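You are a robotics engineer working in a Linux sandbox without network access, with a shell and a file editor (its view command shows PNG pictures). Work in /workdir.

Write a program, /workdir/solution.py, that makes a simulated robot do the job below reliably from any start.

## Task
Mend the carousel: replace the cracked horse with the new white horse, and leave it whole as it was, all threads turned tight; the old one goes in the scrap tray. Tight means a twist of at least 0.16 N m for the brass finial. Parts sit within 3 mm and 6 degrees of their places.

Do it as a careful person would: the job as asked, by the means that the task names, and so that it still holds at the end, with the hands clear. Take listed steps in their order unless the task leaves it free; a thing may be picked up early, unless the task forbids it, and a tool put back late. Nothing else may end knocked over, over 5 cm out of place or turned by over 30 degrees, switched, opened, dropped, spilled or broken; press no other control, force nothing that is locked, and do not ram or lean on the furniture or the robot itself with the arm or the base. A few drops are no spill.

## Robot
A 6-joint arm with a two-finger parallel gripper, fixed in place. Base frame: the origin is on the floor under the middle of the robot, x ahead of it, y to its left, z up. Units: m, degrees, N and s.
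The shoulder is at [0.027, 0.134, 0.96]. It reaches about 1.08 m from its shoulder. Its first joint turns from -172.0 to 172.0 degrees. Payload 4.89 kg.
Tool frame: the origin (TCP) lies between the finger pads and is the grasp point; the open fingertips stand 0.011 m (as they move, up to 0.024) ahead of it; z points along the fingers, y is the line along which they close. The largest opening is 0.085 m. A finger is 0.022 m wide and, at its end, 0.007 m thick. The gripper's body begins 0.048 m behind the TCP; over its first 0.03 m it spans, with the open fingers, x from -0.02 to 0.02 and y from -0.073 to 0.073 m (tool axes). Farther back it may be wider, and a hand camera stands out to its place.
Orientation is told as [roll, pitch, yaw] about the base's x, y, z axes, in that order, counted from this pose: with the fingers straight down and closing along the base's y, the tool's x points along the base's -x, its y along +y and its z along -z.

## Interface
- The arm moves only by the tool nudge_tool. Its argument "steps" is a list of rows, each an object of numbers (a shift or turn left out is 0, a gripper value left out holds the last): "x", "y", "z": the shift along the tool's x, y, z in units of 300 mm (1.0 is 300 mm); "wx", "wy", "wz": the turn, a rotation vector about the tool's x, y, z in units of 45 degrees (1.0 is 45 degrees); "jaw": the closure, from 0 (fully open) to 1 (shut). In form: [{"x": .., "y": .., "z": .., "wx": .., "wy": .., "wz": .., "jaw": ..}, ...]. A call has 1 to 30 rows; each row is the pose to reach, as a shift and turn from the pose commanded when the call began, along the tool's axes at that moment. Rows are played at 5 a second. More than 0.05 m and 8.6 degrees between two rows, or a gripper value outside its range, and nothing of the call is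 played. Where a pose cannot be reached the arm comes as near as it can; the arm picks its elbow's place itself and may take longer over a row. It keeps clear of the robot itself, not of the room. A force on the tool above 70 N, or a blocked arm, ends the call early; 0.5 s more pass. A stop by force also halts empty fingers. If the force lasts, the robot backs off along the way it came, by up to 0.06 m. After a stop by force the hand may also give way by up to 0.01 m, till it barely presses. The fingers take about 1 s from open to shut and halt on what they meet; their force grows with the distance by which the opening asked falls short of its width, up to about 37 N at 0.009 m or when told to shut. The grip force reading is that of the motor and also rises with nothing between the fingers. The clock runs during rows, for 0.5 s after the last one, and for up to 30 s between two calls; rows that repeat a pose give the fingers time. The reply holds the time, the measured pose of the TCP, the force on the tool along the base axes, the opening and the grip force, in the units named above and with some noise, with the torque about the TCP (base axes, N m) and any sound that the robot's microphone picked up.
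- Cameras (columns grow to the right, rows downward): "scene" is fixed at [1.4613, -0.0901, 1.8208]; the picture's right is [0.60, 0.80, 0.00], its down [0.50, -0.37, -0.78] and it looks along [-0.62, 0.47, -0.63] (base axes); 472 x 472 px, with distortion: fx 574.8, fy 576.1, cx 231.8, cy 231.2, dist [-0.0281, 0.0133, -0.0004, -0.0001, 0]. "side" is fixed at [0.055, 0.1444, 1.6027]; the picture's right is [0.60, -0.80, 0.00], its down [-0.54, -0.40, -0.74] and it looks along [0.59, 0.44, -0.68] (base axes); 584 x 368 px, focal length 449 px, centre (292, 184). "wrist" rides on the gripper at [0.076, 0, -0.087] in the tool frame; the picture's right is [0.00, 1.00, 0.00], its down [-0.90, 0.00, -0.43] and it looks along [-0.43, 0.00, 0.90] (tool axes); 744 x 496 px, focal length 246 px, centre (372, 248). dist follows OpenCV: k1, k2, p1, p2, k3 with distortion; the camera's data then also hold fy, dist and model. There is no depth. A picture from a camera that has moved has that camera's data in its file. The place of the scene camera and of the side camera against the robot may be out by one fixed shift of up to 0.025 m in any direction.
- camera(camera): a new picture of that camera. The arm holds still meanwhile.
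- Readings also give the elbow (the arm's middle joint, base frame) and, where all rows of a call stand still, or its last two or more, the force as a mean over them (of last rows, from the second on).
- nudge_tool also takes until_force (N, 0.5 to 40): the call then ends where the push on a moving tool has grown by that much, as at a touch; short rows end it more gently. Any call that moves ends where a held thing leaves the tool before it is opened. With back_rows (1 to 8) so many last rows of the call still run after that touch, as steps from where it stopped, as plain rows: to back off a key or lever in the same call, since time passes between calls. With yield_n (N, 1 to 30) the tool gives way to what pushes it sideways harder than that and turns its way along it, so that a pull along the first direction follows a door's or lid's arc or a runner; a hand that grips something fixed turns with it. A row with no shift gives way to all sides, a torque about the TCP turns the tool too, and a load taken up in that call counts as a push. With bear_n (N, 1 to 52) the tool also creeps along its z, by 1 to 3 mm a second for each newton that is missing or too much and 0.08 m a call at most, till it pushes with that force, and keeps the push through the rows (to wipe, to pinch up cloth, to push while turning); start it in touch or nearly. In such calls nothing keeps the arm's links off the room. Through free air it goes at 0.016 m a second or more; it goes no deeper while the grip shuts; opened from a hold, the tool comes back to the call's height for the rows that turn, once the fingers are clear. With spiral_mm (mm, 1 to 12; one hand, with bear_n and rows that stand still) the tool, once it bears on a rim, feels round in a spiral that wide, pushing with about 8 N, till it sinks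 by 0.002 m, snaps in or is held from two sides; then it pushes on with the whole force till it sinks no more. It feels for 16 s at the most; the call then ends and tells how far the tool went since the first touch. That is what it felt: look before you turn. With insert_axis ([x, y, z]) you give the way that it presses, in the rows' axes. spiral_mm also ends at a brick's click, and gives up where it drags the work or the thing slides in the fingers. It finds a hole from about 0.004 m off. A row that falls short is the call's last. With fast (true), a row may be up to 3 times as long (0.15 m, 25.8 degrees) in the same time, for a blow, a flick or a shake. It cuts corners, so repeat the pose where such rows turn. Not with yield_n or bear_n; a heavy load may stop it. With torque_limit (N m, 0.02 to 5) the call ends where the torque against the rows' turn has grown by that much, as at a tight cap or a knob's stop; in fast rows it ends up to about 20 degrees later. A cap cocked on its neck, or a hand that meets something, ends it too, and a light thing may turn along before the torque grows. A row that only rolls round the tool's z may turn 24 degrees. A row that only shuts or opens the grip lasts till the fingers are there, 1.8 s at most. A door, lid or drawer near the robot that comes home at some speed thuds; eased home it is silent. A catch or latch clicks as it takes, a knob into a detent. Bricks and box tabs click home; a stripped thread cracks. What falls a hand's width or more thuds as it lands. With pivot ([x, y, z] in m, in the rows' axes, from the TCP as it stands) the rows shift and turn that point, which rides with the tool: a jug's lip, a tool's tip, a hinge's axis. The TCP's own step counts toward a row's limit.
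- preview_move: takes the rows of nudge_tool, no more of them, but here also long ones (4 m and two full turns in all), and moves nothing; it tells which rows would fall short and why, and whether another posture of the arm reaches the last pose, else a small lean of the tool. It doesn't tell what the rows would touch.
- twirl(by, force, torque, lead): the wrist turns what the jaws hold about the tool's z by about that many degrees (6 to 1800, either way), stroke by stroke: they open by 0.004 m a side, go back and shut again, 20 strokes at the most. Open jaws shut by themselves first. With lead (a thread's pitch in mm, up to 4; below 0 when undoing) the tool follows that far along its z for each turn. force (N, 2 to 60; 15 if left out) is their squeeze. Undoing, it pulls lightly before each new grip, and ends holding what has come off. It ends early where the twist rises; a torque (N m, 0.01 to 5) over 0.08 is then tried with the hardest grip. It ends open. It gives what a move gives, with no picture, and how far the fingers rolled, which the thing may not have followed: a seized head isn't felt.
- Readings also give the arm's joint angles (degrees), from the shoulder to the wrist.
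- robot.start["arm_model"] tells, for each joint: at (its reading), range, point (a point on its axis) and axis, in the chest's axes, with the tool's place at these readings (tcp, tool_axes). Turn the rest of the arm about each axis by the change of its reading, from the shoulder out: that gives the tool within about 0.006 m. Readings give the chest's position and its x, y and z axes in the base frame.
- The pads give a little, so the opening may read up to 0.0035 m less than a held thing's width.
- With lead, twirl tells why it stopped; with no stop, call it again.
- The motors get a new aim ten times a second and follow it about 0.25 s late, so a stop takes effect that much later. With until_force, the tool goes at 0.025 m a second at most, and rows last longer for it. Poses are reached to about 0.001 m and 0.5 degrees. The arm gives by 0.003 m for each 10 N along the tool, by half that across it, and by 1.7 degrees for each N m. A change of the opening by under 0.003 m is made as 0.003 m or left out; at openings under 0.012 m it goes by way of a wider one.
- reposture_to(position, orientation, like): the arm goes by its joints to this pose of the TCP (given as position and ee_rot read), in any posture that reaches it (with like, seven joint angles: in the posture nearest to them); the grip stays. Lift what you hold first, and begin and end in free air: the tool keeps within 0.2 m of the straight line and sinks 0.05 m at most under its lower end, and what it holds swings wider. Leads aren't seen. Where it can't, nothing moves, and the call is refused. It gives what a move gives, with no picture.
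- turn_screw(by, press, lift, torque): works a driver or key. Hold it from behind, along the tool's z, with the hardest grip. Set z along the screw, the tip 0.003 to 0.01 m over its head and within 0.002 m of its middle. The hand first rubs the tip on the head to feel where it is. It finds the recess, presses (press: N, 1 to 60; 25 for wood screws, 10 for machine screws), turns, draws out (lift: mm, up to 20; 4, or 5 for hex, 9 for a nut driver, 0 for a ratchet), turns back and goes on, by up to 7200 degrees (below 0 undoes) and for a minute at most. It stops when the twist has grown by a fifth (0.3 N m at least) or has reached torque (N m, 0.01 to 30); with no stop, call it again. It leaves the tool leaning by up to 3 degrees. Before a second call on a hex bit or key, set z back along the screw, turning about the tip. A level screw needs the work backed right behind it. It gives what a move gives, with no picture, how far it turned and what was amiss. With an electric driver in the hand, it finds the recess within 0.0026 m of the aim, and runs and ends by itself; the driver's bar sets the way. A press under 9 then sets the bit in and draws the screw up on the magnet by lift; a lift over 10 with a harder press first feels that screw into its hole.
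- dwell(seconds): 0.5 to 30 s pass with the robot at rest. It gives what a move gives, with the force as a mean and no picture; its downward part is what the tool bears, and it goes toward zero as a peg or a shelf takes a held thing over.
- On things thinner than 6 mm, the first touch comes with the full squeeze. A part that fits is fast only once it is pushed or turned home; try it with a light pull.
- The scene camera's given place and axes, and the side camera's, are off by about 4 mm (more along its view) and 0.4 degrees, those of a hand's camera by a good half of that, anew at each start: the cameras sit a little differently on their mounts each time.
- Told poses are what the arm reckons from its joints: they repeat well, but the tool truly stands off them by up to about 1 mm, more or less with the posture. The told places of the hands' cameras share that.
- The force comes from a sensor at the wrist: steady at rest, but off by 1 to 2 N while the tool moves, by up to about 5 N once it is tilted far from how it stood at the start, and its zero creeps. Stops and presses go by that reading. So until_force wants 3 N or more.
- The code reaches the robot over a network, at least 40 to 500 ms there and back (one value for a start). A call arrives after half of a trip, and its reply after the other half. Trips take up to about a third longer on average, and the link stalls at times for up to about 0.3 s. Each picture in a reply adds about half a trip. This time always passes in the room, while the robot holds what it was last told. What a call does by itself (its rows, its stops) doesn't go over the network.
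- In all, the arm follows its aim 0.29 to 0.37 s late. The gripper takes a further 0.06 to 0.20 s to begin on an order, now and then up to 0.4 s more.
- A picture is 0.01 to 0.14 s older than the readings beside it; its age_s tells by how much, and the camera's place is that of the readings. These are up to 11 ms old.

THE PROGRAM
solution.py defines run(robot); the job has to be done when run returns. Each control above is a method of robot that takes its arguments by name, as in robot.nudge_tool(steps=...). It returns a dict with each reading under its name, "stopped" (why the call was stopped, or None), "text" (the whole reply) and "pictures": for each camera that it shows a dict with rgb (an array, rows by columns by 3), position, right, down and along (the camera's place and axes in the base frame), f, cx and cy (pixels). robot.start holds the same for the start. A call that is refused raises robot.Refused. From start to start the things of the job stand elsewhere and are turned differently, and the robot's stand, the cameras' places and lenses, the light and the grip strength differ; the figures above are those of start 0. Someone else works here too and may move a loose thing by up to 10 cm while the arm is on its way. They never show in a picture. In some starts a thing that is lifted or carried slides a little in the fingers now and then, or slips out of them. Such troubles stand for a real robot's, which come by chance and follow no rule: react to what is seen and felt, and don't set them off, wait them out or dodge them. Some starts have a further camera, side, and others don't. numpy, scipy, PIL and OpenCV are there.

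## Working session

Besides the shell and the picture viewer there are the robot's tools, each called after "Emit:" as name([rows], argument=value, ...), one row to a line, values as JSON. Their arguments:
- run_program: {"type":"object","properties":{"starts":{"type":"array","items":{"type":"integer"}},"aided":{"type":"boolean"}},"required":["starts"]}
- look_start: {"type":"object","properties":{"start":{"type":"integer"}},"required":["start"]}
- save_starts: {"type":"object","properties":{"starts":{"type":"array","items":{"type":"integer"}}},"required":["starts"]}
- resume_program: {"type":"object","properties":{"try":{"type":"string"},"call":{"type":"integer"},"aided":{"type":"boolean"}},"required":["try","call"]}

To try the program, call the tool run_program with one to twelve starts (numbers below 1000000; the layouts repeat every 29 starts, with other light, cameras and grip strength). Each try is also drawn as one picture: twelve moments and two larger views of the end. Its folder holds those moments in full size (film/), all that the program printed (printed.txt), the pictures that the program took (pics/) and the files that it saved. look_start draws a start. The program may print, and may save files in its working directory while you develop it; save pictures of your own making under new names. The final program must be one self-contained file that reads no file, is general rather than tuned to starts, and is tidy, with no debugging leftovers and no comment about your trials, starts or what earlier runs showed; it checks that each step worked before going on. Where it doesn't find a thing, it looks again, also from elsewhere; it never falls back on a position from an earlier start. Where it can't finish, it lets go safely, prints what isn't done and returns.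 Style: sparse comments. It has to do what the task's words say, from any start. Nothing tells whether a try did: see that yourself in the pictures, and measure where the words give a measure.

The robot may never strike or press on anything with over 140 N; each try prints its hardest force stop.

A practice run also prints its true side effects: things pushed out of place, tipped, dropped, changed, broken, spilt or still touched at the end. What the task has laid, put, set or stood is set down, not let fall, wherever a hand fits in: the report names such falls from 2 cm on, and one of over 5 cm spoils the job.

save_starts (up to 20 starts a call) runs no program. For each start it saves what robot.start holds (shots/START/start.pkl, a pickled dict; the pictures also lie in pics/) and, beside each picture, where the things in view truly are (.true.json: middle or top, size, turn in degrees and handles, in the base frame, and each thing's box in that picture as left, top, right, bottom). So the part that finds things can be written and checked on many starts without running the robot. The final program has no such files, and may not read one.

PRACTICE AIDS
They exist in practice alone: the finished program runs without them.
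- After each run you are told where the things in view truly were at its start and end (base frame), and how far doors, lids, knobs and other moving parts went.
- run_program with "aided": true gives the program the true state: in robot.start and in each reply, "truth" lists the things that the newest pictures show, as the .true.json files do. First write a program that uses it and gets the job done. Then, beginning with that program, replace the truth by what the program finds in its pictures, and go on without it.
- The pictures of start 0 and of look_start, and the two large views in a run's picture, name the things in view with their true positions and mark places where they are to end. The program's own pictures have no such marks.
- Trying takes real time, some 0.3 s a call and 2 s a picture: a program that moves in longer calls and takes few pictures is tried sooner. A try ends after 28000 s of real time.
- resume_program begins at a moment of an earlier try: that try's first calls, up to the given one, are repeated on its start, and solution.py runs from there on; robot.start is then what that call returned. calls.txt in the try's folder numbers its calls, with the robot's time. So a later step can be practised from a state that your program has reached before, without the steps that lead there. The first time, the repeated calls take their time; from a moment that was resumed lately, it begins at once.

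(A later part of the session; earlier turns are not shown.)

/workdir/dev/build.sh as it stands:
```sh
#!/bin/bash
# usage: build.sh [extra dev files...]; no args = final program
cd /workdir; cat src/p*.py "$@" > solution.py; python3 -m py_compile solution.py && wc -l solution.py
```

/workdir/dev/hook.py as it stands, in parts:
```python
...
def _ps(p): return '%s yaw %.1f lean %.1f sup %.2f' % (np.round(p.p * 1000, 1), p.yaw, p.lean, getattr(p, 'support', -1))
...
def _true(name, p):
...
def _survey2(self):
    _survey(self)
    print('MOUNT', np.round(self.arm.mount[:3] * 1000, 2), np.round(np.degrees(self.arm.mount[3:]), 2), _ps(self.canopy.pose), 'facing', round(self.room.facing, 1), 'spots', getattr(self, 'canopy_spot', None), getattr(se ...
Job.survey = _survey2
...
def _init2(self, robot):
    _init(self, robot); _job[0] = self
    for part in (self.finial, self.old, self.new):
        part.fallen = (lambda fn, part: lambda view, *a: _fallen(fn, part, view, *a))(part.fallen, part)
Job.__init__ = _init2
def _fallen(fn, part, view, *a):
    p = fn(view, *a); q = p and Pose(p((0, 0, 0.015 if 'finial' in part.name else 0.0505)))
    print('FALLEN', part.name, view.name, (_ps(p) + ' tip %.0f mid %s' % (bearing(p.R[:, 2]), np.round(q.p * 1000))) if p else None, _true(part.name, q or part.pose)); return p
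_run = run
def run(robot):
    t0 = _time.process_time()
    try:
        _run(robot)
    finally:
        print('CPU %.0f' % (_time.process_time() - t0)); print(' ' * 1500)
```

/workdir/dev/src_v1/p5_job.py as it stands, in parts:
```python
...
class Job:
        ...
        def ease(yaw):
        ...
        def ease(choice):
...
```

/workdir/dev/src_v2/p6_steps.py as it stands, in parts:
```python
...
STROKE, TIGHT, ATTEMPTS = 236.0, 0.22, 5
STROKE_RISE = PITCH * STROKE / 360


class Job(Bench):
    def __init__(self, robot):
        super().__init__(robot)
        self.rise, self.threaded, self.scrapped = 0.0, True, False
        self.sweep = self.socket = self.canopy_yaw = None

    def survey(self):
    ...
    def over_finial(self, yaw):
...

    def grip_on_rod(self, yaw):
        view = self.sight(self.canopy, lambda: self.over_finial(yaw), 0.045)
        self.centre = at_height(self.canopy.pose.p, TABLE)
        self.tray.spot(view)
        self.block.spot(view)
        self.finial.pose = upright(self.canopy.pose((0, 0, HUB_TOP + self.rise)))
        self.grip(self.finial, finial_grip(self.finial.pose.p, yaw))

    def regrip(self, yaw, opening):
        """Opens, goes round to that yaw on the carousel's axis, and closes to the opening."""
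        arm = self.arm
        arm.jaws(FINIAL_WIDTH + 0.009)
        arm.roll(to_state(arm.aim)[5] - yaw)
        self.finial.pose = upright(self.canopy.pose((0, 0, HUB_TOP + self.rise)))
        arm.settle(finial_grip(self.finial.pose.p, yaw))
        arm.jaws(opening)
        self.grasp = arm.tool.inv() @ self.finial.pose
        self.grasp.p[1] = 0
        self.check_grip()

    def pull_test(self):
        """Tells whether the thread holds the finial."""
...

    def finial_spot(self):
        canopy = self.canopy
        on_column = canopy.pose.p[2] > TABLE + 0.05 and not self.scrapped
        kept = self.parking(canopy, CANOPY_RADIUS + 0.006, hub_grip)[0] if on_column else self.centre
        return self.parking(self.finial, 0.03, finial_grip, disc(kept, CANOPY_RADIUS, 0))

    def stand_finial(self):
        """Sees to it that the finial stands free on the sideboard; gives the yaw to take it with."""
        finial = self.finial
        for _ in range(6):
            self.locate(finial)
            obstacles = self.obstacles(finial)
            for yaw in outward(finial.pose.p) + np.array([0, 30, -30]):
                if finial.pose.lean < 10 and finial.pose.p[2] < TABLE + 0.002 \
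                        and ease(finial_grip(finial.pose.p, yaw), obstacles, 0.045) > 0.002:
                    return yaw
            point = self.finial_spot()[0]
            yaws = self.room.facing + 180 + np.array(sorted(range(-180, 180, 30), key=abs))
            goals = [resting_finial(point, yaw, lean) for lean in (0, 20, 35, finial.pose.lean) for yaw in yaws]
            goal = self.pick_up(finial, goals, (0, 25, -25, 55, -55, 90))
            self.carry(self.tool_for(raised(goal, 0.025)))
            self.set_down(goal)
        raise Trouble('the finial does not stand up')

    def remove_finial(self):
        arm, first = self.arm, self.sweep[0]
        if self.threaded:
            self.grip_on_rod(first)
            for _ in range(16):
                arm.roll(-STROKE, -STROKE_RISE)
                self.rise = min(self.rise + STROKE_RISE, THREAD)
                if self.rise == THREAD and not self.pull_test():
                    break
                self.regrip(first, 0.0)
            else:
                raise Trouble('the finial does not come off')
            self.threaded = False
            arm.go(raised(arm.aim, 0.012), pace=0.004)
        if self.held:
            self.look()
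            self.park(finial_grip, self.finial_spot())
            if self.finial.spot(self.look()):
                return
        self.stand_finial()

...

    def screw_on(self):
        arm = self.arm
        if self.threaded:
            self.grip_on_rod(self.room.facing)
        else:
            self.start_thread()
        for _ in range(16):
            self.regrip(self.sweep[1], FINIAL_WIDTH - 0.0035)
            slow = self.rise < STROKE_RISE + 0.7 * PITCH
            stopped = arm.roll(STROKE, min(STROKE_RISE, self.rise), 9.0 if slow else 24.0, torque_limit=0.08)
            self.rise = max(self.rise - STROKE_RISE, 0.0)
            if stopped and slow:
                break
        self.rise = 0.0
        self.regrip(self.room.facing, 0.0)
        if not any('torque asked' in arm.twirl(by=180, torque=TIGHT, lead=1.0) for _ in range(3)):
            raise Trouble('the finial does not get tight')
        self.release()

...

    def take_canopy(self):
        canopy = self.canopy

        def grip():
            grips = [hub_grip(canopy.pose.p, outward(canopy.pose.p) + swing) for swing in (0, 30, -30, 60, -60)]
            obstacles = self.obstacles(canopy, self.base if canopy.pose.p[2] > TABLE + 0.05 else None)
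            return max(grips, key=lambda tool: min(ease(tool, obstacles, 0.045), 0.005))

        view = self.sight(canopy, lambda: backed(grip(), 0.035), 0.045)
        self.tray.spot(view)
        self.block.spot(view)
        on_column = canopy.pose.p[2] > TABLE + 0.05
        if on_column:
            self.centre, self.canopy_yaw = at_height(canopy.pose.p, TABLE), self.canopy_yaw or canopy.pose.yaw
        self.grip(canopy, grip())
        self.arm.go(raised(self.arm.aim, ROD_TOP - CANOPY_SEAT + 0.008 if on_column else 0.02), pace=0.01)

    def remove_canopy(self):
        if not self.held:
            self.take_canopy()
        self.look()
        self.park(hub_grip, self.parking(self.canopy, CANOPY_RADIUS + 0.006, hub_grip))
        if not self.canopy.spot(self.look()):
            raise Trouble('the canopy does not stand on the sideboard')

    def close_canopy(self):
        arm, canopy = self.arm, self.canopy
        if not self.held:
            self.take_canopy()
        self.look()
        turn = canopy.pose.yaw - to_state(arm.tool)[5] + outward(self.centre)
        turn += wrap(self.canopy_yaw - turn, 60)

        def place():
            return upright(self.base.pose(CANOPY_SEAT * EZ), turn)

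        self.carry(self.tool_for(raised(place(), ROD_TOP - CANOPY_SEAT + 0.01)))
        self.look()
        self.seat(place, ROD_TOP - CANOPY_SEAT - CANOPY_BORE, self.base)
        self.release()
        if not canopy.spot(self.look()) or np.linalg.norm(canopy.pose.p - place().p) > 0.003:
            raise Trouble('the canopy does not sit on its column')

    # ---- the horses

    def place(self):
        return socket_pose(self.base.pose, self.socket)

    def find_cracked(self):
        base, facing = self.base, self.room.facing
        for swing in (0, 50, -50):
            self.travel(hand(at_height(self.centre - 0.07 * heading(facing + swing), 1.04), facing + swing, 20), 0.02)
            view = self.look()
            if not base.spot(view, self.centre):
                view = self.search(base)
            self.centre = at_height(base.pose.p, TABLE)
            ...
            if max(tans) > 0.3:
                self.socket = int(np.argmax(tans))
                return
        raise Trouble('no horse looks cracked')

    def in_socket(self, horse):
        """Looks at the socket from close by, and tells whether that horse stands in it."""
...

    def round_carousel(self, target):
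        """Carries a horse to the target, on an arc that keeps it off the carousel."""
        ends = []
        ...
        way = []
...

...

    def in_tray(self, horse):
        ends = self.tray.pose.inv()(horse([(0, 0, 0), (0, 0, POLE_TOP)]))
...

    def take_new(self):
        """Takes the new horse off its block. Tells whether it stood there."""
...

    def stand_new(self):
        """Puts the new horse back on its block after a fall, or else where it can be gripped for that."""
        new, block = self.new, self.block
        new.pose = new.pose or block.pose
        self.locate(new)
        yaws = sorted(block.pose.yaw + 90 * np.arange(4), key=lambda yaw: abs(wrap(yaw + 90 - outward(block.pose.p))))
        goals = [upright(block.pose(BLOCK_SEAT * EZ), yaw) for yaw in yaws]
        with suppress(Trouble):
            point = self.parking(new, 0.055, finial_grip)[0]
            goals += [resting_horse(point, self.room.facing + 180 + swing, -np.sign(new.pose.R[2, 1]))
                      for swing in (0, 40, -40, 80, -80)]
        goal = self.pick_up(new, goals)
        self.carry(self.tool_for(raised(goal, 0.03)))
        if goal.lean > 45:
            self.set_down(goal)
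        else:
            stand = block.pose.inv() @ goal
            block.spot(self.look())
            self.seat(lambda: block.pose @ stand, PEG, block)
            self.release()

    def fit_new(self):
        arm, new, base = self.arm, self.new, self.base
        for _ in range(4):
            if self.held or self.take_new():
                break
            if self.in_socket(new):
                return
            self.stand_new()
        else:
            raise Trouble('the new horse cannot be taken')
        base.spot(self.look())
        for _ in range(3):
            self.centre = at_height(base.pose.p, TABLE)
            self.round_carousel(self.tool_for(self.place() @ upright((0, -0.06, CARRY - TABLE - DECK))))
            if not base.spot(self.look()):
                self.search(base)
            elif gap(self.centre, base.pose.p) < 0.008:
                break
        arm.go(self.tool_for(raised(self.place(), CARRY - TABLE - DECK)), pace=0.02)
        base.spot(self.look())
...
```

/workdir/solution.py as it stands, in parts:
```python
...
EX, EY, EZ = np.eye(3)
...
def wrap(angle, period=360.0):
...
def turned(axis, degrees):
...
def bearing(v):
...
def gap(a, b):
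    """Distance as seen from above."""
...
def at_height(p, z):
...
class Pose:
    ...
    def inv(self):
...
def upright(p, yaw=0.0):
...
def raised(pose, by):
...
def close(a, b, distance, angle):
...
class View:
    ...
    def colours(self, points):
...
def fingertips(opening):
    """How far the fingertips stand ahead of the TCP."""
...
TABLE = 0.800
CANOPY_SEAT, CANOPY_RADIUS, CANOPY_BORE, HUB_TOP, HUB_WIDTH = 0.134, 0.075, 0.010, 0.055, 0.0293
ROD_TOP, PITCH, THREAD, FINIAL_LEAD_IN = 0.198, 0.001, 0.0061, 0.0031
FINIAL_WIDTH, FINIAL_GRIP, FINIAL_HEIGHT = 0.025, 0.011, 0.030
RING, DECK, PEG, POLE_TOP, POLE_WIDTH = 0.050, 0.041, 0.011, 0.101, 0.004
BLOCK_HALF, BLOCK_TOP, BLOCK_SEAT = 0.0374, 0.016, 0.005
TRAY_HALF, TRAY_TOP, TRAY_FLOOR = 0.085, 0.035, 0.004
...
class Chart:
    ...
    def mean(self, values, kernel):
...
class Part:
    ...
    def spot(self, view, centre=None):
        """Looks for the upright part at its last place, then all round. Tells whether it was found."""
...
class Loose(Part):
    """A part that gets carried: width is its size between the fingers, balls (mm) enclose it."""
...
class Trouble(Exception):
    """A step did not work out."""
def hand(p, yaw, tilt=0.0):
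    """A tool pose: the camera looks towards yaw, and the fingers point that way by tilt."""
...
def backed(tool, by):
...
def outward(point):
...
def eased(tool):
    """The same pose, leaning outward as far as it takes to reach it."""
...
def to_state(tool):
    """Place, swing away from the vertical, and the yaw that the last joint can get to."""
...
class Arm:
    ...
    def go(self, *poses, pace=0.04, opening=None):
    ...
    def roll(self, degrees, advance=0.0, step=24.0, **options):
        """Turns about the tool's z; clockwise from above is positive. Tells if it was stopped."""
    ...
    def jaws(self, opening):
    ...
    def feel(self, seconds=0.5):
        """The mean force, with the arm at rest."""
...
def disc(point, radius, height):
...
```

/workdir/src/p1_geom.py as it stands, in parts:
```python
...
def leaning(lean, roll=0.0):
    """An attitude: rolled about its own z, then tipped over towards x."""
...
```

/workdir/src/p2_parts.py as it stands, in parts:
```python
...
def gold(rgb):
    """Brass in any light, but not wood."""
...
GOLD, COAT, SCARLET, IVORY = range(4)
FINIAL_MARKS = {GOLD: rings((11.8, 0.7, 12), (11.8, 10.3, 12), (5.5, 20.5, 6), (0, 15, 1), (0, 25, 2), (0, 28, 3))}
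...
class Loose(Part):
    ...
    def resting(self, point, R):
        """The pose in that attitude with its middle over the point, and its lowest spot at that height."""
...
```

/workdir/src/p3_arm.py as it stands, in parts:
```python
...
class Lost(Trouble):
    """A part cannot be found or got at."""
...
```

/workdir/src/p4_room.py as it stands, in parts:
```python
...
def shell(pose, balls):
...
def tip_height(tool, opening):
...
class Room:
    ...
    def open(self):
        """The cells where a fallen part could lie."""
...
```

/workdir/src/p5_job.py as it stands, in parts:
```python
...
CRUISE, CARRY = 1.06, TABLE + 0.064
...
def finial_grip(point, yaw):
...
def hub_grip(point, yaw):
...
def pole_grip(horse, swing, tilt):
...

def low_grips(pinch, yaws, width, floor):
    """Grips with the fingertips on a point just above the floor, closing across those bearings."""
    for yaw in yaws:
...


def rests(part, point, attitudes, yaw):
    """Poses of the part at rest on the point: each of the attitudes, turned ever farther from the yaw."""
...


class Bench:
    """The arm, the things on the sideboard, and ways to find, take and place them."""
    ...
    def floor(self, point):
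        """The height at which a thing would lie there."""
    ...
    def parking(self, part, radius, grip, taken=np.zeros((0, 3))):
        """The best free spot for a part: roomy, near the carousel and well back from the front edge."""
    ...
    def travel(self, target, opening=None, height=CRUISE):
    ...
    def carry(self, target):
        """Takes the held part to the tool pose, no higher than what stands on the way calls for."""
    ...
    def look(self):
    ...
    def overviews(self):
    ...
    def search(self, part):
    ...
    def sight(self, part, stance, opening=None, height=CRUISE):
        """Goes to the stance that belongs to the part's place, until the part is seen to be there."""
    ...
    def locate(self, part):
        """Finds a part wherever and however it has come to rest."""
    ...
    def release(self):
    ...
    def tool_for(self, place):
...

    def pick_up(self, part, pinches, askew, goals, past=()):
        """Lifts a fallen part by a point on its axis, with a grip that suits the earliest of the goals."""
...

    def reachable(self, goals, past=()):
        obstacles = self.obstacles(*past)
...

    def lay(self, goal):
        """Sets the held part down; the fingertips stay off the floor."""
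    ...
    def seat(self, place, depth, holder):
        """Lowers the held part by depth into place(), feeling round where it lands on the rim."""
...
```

```bash
cd /workdir; python3 - <<'E'
p='src/p5_job.py'
s=open(p).read()
a=s.index("def low_grips"); b=s.index("def rests")
s=s[:a]+'''def low_grips(pinch, yaw, width, floor):
    """Grips with the fingertips on a point just above the floor, closing across that bearing."""
    for side, tilt in ((0, -40), (0, -55), (180, 30), (0, -20), (180, 0), (0, 0), (0, 30), (180, -20), (180, -40)):
        tool = backed(hand(pinch, yaw + side, tilt), fingertips(width) - 0.011)
        yield raised(tool, max(floor + 0.002 - tip_height(tool, width), 0))


'''+s[b:]
a=s.index("    def pick_up"); b=s.index("    def reachable")
s=s[:a]+'''    def pick_up(self, part, holds, goals, past=()):
        """Lifts a fallen part in a way that suits one of the goals. holds: heights on its axis, angles askew."""
        others, there = self.obstacles(part), self.obstacles(part, *past)
        own, opening = shell(part.pose, part.balls), part.width + 0.014
        for least, (height, askew) in product((0.001, -0.006), holds):
            pinch = part.pose(height * EZ)
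            here = np.vstack([others, own[np.linalg.norm(own - pinch, axis=1) > 0.028]])
            grips = [tool for tool in low_grips(pinch, part.pose.course + askew, part.width, self.floor(pinch))
                     if min(ease(backed(tool, by), here, opening) for by in (0, 0.03)) > least
                     and not any(close(tool, other, 0.004, 10) for other in self.tried)]
            for goal, tool in product(goals, grips):
                if ease(goal @ part.pose.inv() @ tool, there, opening) > 0.005:
                    self.tried.append(tool)
                    self.travel(backed(tool, 0.03), opening)
                    self.grip(part, tool, exact=False)
                    self.arm.go(raised(self.arm.tool, 0.012), pace=0.006)
                    return
        raise Lost(f'the {part.name} lies where the fingers cannot get at it')

'''+s[b:]
open(p,'w').write(s)

p='src/p6_steps.py'
s=open(p).read()
s=s.replace('''        self.rise, self.threaded, self.scrapped = 0.0, True, False
        self.sweep = self.socket = self.canopy_yaw = None
''','''        self.rise, self.threaded = 0.0, True
        self.finial_stands = self.pulled = self.scrapped = False
        self.sweep = self.canopy_yaw = None
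''')
a=s.index("    def grip_on_rod"); b=s.index("    def regrip")
s=s[:a]+'''    def grip_on_rod(self, yaw):
        """Grips the finial if it is seen on the rod, and tells whether it was."""
        view = self.sight(self.canopy, lambda: self.over_finial(yaw), 0.045)
        self.centre = at_height(self.canopy.pose.p, TABLE)
        self.tray.spot(view)
        self.block.spot(view)
        pose = upright(self.canopy.pose((0, 0, HUB_TOP + self.rise)))
        if not self.threaded and gold(view.colours(pose(FINIAL_MARKS[GOLD]))[0]).mean() < 0.55:
            return False
        self.finial.pose = pose
        self.grip(self.finial, finial_grip(pose.p, yaw))
        return True

'''+s[b:]
a=s.index("    def finial_spot"); b=s.index("    def screw_on")
s=s[:a]+'''    def finial_spot(self):
        canopy = self.canopy
        on_column = canopy.pose.p[2] > TABLE + 0.05 and not self.pulled
        kept = self.parking(canopy, CANOPY_RADIUS + 0.006, hub_grip)[0] if on_column else self.centre
        return self.parking(self.finial, 0.03, finial_grip, disc(kept, CANOPY_RADIUS, 0))

    def finial_rests(self):
        """Let go within 35 degrees of upright, the finial rights itself; else it is laid tip first."""
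        point, lean = self.finial_spot()[0], self.finial.pose.lean
        return rests(self.finial, point, map(leaning, (0, 15, 30, 80, lean)), self.room.facing + 180)

    def stand_finial(self):
        """Sees to it that the finial stands free on the sideboard; gives the yaw to take it with."""
        finial = self.finial
        for _ in range(6):
            goals = self.finial_rests() if self.held else None
            if not self.held:
                self.locate(finial)
                obstacles, pose = self.obstacles(finial), finial.pose
                finial.pose = Pose(pose.p, turned(EZ, pose.course) @ leaning(pose.lean * (pose.lean > 15)))
                for yaw in outward(pose.p) + np.array([0, 30, -30]):
                    if pose.lean < 15 and pose.p[2] < TABLE + 0.0025 \\
                            and ease(finial_grip(pose.p, yaw), obstacles, 0.045) > 0.002:
                        self.finial_stands = True
                        return yaw
                goals = self.finial_rests()
                self.pick_up(finial, [(FINIAL_GRIP / 2, askew) for askew in (0, 25, -25, 55, -55, 90)], goals)
            self.lay(self.reachable(goals))
        raise Lost('the finial does not stand up')

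    def retrieve_finial(self):
        if not self.finial_stands:
            self.stand_finial()

    def unscrew(self):
        for _ in range(16):
            self.arm.roll(-STROKE, -STROKE_RISE)
            self.rise = min(self.rise + STROKE_RISE, THREAD)
            if self.rise == THREAD and not self.pull_test():
                self.threaded = False
                return
            self.regrip(self.sweep[0], 0.0)
        raise Trouble('the finial does not come off')

    def remove_finial(self):
        arm, finial = self.arm, self.finial
        point, yaw = self.finial_spot()
        if not self.held:
            if not self.grip_on_rod(self.sweep[0]):
                return
            if self.threaded:
                self.unscrew()
            self.regrip(np.clip(yaw, *self.sweep), 0.0)
            arm.go(raised(arm.aim, 0.012), pace=0.004)
            self.look()
        self.lay(upright(point, finial.pose.yaw + yaw - to_state(arm.tool)[5]))
        self.finial_stands = finial.spot(self.look())

    def bring_finial(self):
        """Sets the finial on the tip of the rod."""
        arm, finial, canopy = self.arm, self.finial, self.canopy
        if not self.held or abs(arm.width - FINIAL_WIDTH) > 0.0028 or finial.pose.lean > 8:
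            yaw = self.stand_finial()
            self.sight(finial, lambda: finial_grip(at_height(finial.pose.p, TABLE + 0.03), yaw), 0.045)
            self.grip(finial, finial_grip(finial.pose.p, yaw))
            arm.go(raised(arm.aim, 0.012), pace=0.006)
        yaw = np.clip(to_state(arm.tool)[5], *self.sweep)
        for _ in range(3):
            before = canopy.pose
            self.carry(finial_grip(at_height(canopy.pose.p, TABLE + ROD_TOP + 0.012), yaw))
            if not canopy.spot(self.look()):
                raise Trouble('the canopy is not seen')
            self.centre = at_height(canopy.pose.p, TABLE)
            if gap(before.p, canopy.pose.p) < 0.008:
                break
        turn = finial.pose.yaw
        self.seat(lambda: upright(canopy.pose((0, 0, ROD_TOP - CANOPY_SEAT - FINIAL_LEAD_IN)), turn),
                  FINIAL_LEAD_IN, canopy)

    def start_thread(self):
        for _ in range(3):
            self.regrip(self.sweep[1], 0.0)
            self.arm.roll(STROKE, step=12.0, bear_n=4.0)
            if self.pull_test():
                self.rise, self.threaded = THREAD - STROKE_RISE, True
                return
        self.arm.go(raised(self.arm.aim, 0.012), pace=0.004)
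        raise Trouble('the thread does not catch')

'''+s[b:]
s=s.replace('''        if self.threaded:
            self.grip_on_rod(self.room.facing)
        else:
            self.start_thread()
''','''        near_rod = self.threaded or gap(self.finial.pose.p, self.centre) < 0.03
        if self.held or not near_rod or not self.grip_on_rod(self.room.facing):
            self.bring_finial()
        if not self.threaded:
            self.start_thread()
''')
a=s.index("    def take_canopy"); b=s.index("    # ---- the horses")
s=s[:a]+'''    def take_canopy(self):
        canopy = self.canopy

        def grip():
            grips = [hub_grip(canopy.pose.p, outward(canopy.pose.p) + swing) for swing in (0, 30, -30, 60, -60)]
            obstacles = self.obstacles(canopy, 'rod')
            return max(grips, key=lambda tool: min(ease(tool, obstacles, 0.045), 0.005))

        view = self.search(canopy)
        self.tray.spot(view)
        self.block.spot(view)
        self.sight(canopy, lambda: backed(grip(), 0.035), 0.045)
        on_column = canopy.pose.p[2] > TABLE + 0.05
        if on_column:
            self.centre, self.canopy_yaw = at_height(canopy.pose.p, TABLE), self.canopy_yaw or canopy.pose.yaw
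        self.grip(canopy, grip())
        self.arm.go(raised(self.arm.aim, ROD_TOP - CANOPY_SEAT + 0.008 if on_column else 0.02), pace=0.01)

    def remove_canopy(self):
        canopy = self.canopy
        point, yaw = self.parking(canopy, CANOPY_RADIUS + 0.006, hub_grip)
        if not self.held:
            self.take_canopy()
        self.look()
        self.lay(upright(point, canopy.pose.yaw + yaw - to_state(self.arm.tool)[5]))
        if not canopy.spot(self.look()):
            raise Trouble('the canopy does not stand on the sideboard')

    def close_canopy(self):
        arm, canopy = self.arm, self.canopy
        if not self.held:
            self.take_canopy()
        self.look()
        turn = canopy.pose.yaw - to_state(arm.tool)[5] + outward(self.centre)
        turn += wrap(self.canopy_yaw - turn, 60)

        def place():
            return upright(self.base.pose(CANOPY_SEAT * EZ), turn)

        self.carry(self.tool_for(raised(place(), ROD_TOP - CANOPY_SEAT + 0.01)))
        self.look()
        self.seat(place, ROD_TOP - CANOPY_SEAT - CANOPY_BORE, self.base)
        self.release()
        if not canopy.spot(self.look()) or np.linalg.norm(canopy.pose.p - place().p) > 0.003:
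            raise Trouble('the canopy does not sit on its column')

'''+s[b:]
s=s.replace('''                self.socket = int(np.argmax(tans))
''','''                self.socket = int(np.argmax(tans))
                self.old.pose = self.place()
''')
a=s.index("    def round_carousel"); b=s.index("    def in_tray")
s=s[:a]+'''    def gate(self, towards):
        """A pose beside the socket by which a horse gets in or out without passing over the others."""
        steps = ((0.07, -0.01), (-0.07, -0.01), (0.045, -0.035), (-0.045, -0.035), (0, -0.05))
        return min((self.place() @ upright((x, y, CARRY - TABLE - DECK)) for x, y in steps),
                   key=lambda pose: gap(pose.p, towards))

    def horse_rests(self, horse, point, yaw):
        """On its side if the hand allows; else so that it topples onto its side, or as it is."""
        attitudes = [leaning(lean, side * roll) for lean, roll in ((90, 90), (78, 90), (90, 50), (90, 130))
                     for side in (1, -1)]
        return rests(horse, point, attitudes + [turned(EZ, -horse.pose.course) @ horse.pose.R], yaw)

    def beds(self):
        old = self.old
        yaw = old.pose.course if old.pose.lean > 45 else to_state(self.arm.tool)[5]
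        return self.horse_rests(old, self.tray.pose(TRAY_FLOOR * EZ), yaw)

    def take_old(self):
        """Takes the cracked horse from its socket, or from wherever it has fallen."""
        arm, old = self.arm, self.old
        if gap(old.pose.p, self.place().p) < 0.03 and self.in_socket(old):
            self.grip(old, pole_grip(old.pose, 0, 35))
            self.pulled = True
            arm.go(raised(arm.aim, CARRY - old.pose.p[2]), pace=0.006)
            self.look()
            arm.go(self.tool_for(self.gate(self.tray.pose.p)), pace=0.03)
        elif self.pulled:
            self.locate(old)
            self.scrapped = self.in_tray(old.pose)
            self.pick_up(old, POLE_HOLDS, self.beds(), [self.tray])
        else:
            raise Trouble('the cracked horse is not seen in its socket')

    def scrap_old(self):
        old, tray = self.old, self.tray
        if not self.held:
            self.take_old()
        for _ in range(4):
            before, carried = tray.pose, self.arm.tool @ self.grasp
            self.carry(self.tool_for(old.resting(at_height(tray.pose.p, TABLE + TRAY_TOP + 0.013), carried.R)))
            if not tray.spot(self.look()):
                self.search(tray)
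            elif gap(before.p, tray.pose.p) < 0.01:
                break
        self.lay(self.reachable(self.beds(), [tray]))
        self.locate(old)
        self.scrapped = self.in_tray(old.pose)
        if not self.scrapped:
            raise Trouble('the cracked horse does not lie in the tray')

'''+s[b:]
a=s.index("    def stand_new"); 
s=s[:a]+'''    def stand_new(self):
        """Puts the new horse back on its block after a fall, or else where it can be gripped for that."""
        new, block = self.new, self.block
        if not self.held:
            new.pose = new.pose or block.pose
            self.locate(new)
        yaws = sorted(block.pose.yaw + 90 * np.arange(4), key=lambda yaw: abs(wrap(yaw + 90 - outward(block.pose.p))))
        goals = [upright(block.pose(BLOCK_SEAT * EZ), yaw) for yaw in yaws]
        with suppress(Trouble):
            goals += self.horse_rests(new, self.parking(new, 0.06, finial_grip)[0], self.room.facing + 180)
        if not self.held:
            self.pick_up(new, POLE_HOLDS, goals)
        goal = self.reachable(goals)
        if goal.lean > 1:
            self.lay(goal)
            return
        stand = block.pose.inv() @ goal
        self.carry(self.tool_for(raised(goal, 0.03)))
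        block.spot(self.look())
        self.seat(lambda: block.pose @ stand, PEG, block)
        self.release()

    def fit_new(self):
        arm, new, base = self.arm, self.new, self.base
        for _ in range(6):
            if self.held and self.fit_to_seat() or not self.held and self.take_new():
                break
            if not self.held and new.pose and gap(new.pose.p, self.place().p) < 0.03 and self.in_socket(new):
                return
            self.stand_new()
        else:
            raise Trouble('the new horse cannot be taken')
        base.spot(self.look())
        for _ in range(3):
            self.centre = at_height(base.pose.p, TABLE)
            self.carry(self.tool_for(self.gate(new.pose.p)))
            if not base.spot(self.look()):
                self.search(base)
            elif gap(self.centre, base.pose.p) < 0.008:
                break
        arm.go(self.tool_for(raised(self.place(), CARRY - TABLE - DECK)), pace=0.02)
        base.spot(self.look())
        self.seat(self.place, PEG, base)
        self.release()
        if not self.in_socket(new):
            raise Trouble('the new horse does not sit in its socket')

    def fit_to_seat(self):
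        """Tells whether the horse is held so that the hand stays outside the carousel."""
        return ease(self.tool_for(self.place()), self.obstacles('column', 'rod'), 0.02) > 0.003 \\
            and self.grasp.inv().R[1, 2] > 0.1

    # ---- when a step has failed

    def recover(self):
        """Gets the hand into free air; it keeps what it holds, unless the thread holds that too."""
        arm = self.arm
        arm.feel(2.0)
        with suppress(Trouble):
            if self.held is self.finial and self.threaded:
                self.release()
            elif self.held:
                self.look()
        if not self.held:
            arm.jaws(max(arm.width, 0.02) + 0.004 * (arm.width < 0.04))
        arm.go(eased(raised(arm.aim, 0.02)), pace=0.01)

    def finish(self):
        """Puts down what is still held, and takes the hand away."""
        part = self.held
        with suppress(Trouble):
            if part:
                point = self.parking(part, 0.08 if part is self.canopy else 0.055, finial_grip)[0]
                self.lay(self.reachable(self.horse_rests(part, point, self.room.facing) if part in (self.old, self.new)
                                        else rests(part, point, map(leaning, (0, 30, 80)), part.pose.yaw)))
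        with suppress(Trouble):
            if self.centre is not None:
                self.travel(next(self.overviews()))


def run(robot):
    job = Job(robot)
    steps = [(job.survey, 'find the parts'), (job.remove_finial, 'take the finial off'),
             (job.retrieve_finial, 'stand the finial up'), (job.remove_canopy, 'take the canopy off'),
             (job.find_cracked, 'find the cracked horse'), (job.retrieve_finial, 'stand the finial up'),
             (job.scrap_old, 'lay the cracked horse in the tray'), (job.fit_new, 'fit the new horse'),
             (job.close_canopy, 'put the canopy back'), (job.screw_on, 'screw the finial tight')]
    failures = 0
    while steps and failures < ATTEMPTS:
        step, task = steps[0]
        try:
            step()
            steps, failures = steps[1:], 0
        except (Trouble, robot.Refused) as trouble:
            failures += 1
            print(f'Could not {task}: {trouble}.')
            with suppress(Trouble, robot.Refused):
                job.recover()
            if isinstance(trouble, Lost) and step in (job.retrieve_finial, job.scrap_old) and not job.held:
                steps, failures = steps[1:], 0
    with suppress(robot.Refused):
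        job.finish()
    undone = [task for step, task in steps if step not in (job.retrieve_finial, job.scrap_old)]
    undone[:0] = ['lay the cracked horse in the tray'] * (not job.scrapped)
    print('Not done: ' + '; '.join(undone) + '.' if undone else 'The carousel is mended.')
'''
s=s.replace("STROKE_RISE = PITCH * STROKE / 360\n","STROKE_RISE = PITCH * STROKE / 360\nPOLE_HOLDS = ((0.088, 0), (0.003, 0), (0.088, 25), (0.088, -25))\n")
open(p,'w').write(s)

p='dev/hook.py'
s=open(p).read()
a=s.index("    for part in (self.finial, self.old, self.new):"); b=s.index("_run = run")
s=s[:a]+'''Job.__init__ = _init2
_sightings = Loose.sightings
def _sightings2(self, views, near, room):
    r = _sightings(self, views, near, room)
    c = (0, 0, 0.015 if 'finial' in self.name else 0.0275 if 'canopy' in self.name else 0.0505)
    print('SIGHTINGS', self.name, [v.name for v in views], 'near', np.round(near * 1000), ' | '.join('%.2f %s lean %.0f course %.0f' % (p.support, np.round(p(c) * 1000), p.lean, p.course) for p in r[:2]), _true(self.name, Pose(r[0](c)) if r else Pose(near))); return r
Loose.sightings = _sightings2
_lay = Bench.lay
def _lay2(self, goal):
    print('LAY', self.held.name, _ps(goal), 'course %.0f' % goal.course); _lay(self, goal)
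Bench.lay = _lay2
'''+s[b:]
s=s.replace("print(' ' * 1500)","print('-' * 900)").replace(", 'spots', getattr(self, 'canopy_spot', None), getattr(self, 'finial_spot', None)",", 'front', round(self.room.front, 3), 'back', round(self.room.back, 3)")
open(p,'w').write(s)
E
dev/build.sh dev/hook.py; python3 -m pyflakes solution.py 2>/dev/null | head; python3 -c "import solution"
```

```text
1818 solution.py
```

```bash
cd /workdir; python3 - <<'E'
def sub(path, old, new, count=1):
    s=open(path).read(); assert old in s, (path, old); open(path,'w').write(s.replace(old,new,count))
p='src/p6_steps.py'
s=open(p).read()
a=s.index("    def finial_rests"); b=s.index("    def retrieve_finial")
s=s[:a]+'''    def stand_finial(self):
        """Sees to it that the finial stands free on the sideboard; gives the yaw to take it with."""
        finial = self.finial
        for _ in range(6):
            if not self.held:
                self.locate(finial)
                obstacles, pose = self.obstacles(finial), finial.pose
                finial.pose = Pose(pose.p, turned(EZ, pose.course) @ leaning(pose.lean * (pose.lean > 15)))
                for yaw in outward(pose.p) + np.array([0, 30, -30]):
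                    if pose.lean < 15 and pose.p[2] < TABLE + 0.0025 \\
                            and ease(finial_grip(pose.p, yaw), obstacles, 0.045) > 0.002:
                        self.finial_stands = True
                        return yaw
            # Let go within 30 degrees of upright, the finial rights itself.
            attitudes = map(leaning, (0, 15, 30, 80, finial.pose.lean))
            goals = rests(finial, self.finial_spot()[0], attitudes, self.room.facing + 180)
            if not self.held:
                self.pick_up(finial, KNURL_HOLDS, goals)
            self.lay(self.reachable(goals))
        raise Lost('the finial does not stand up')

'''+s[b:]
s=s.replace("POLE_HOLDS = (","KNURL_HOLDS = [(FINIAL_GRIP / 2, askew) for askew in (0, 25, -25, 55, -55, 90)]\nPOLE_HOLDS = (")
s=s.replace("""        elif self.pulled:
            self.locate(old)""","""        elif self.pulled:
            self.scrapped = False
            self.locate(old)""")
open(p,'w').write(s)
E
dev/build.sh dev/hook.py; cat dev/summ.py
```

```text
1817 solution.py
import pickle,json,numpy as np,glob
for i in range(29):
    s=pickle.load(open(f'shots/{i}/start.pkl','rb'))
    th={}
    for f in glob.glob(f'shots/{i}/pics/*.true.json'):
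        for t in json.load(open(f))['things']:
            th[(t['name'],tuple(t.get('centre',t.get('top'))))]=t
    print('==',i,s['position'],s['ee_rot'],s['joint angles'],s['chest position'],list(s['pictures']), s['arm_model']['point'][1])
    for k,t in sorted(th.items()): print('   ',k,t['size'],t['yaw'],t.get('foot_top_z'))
```

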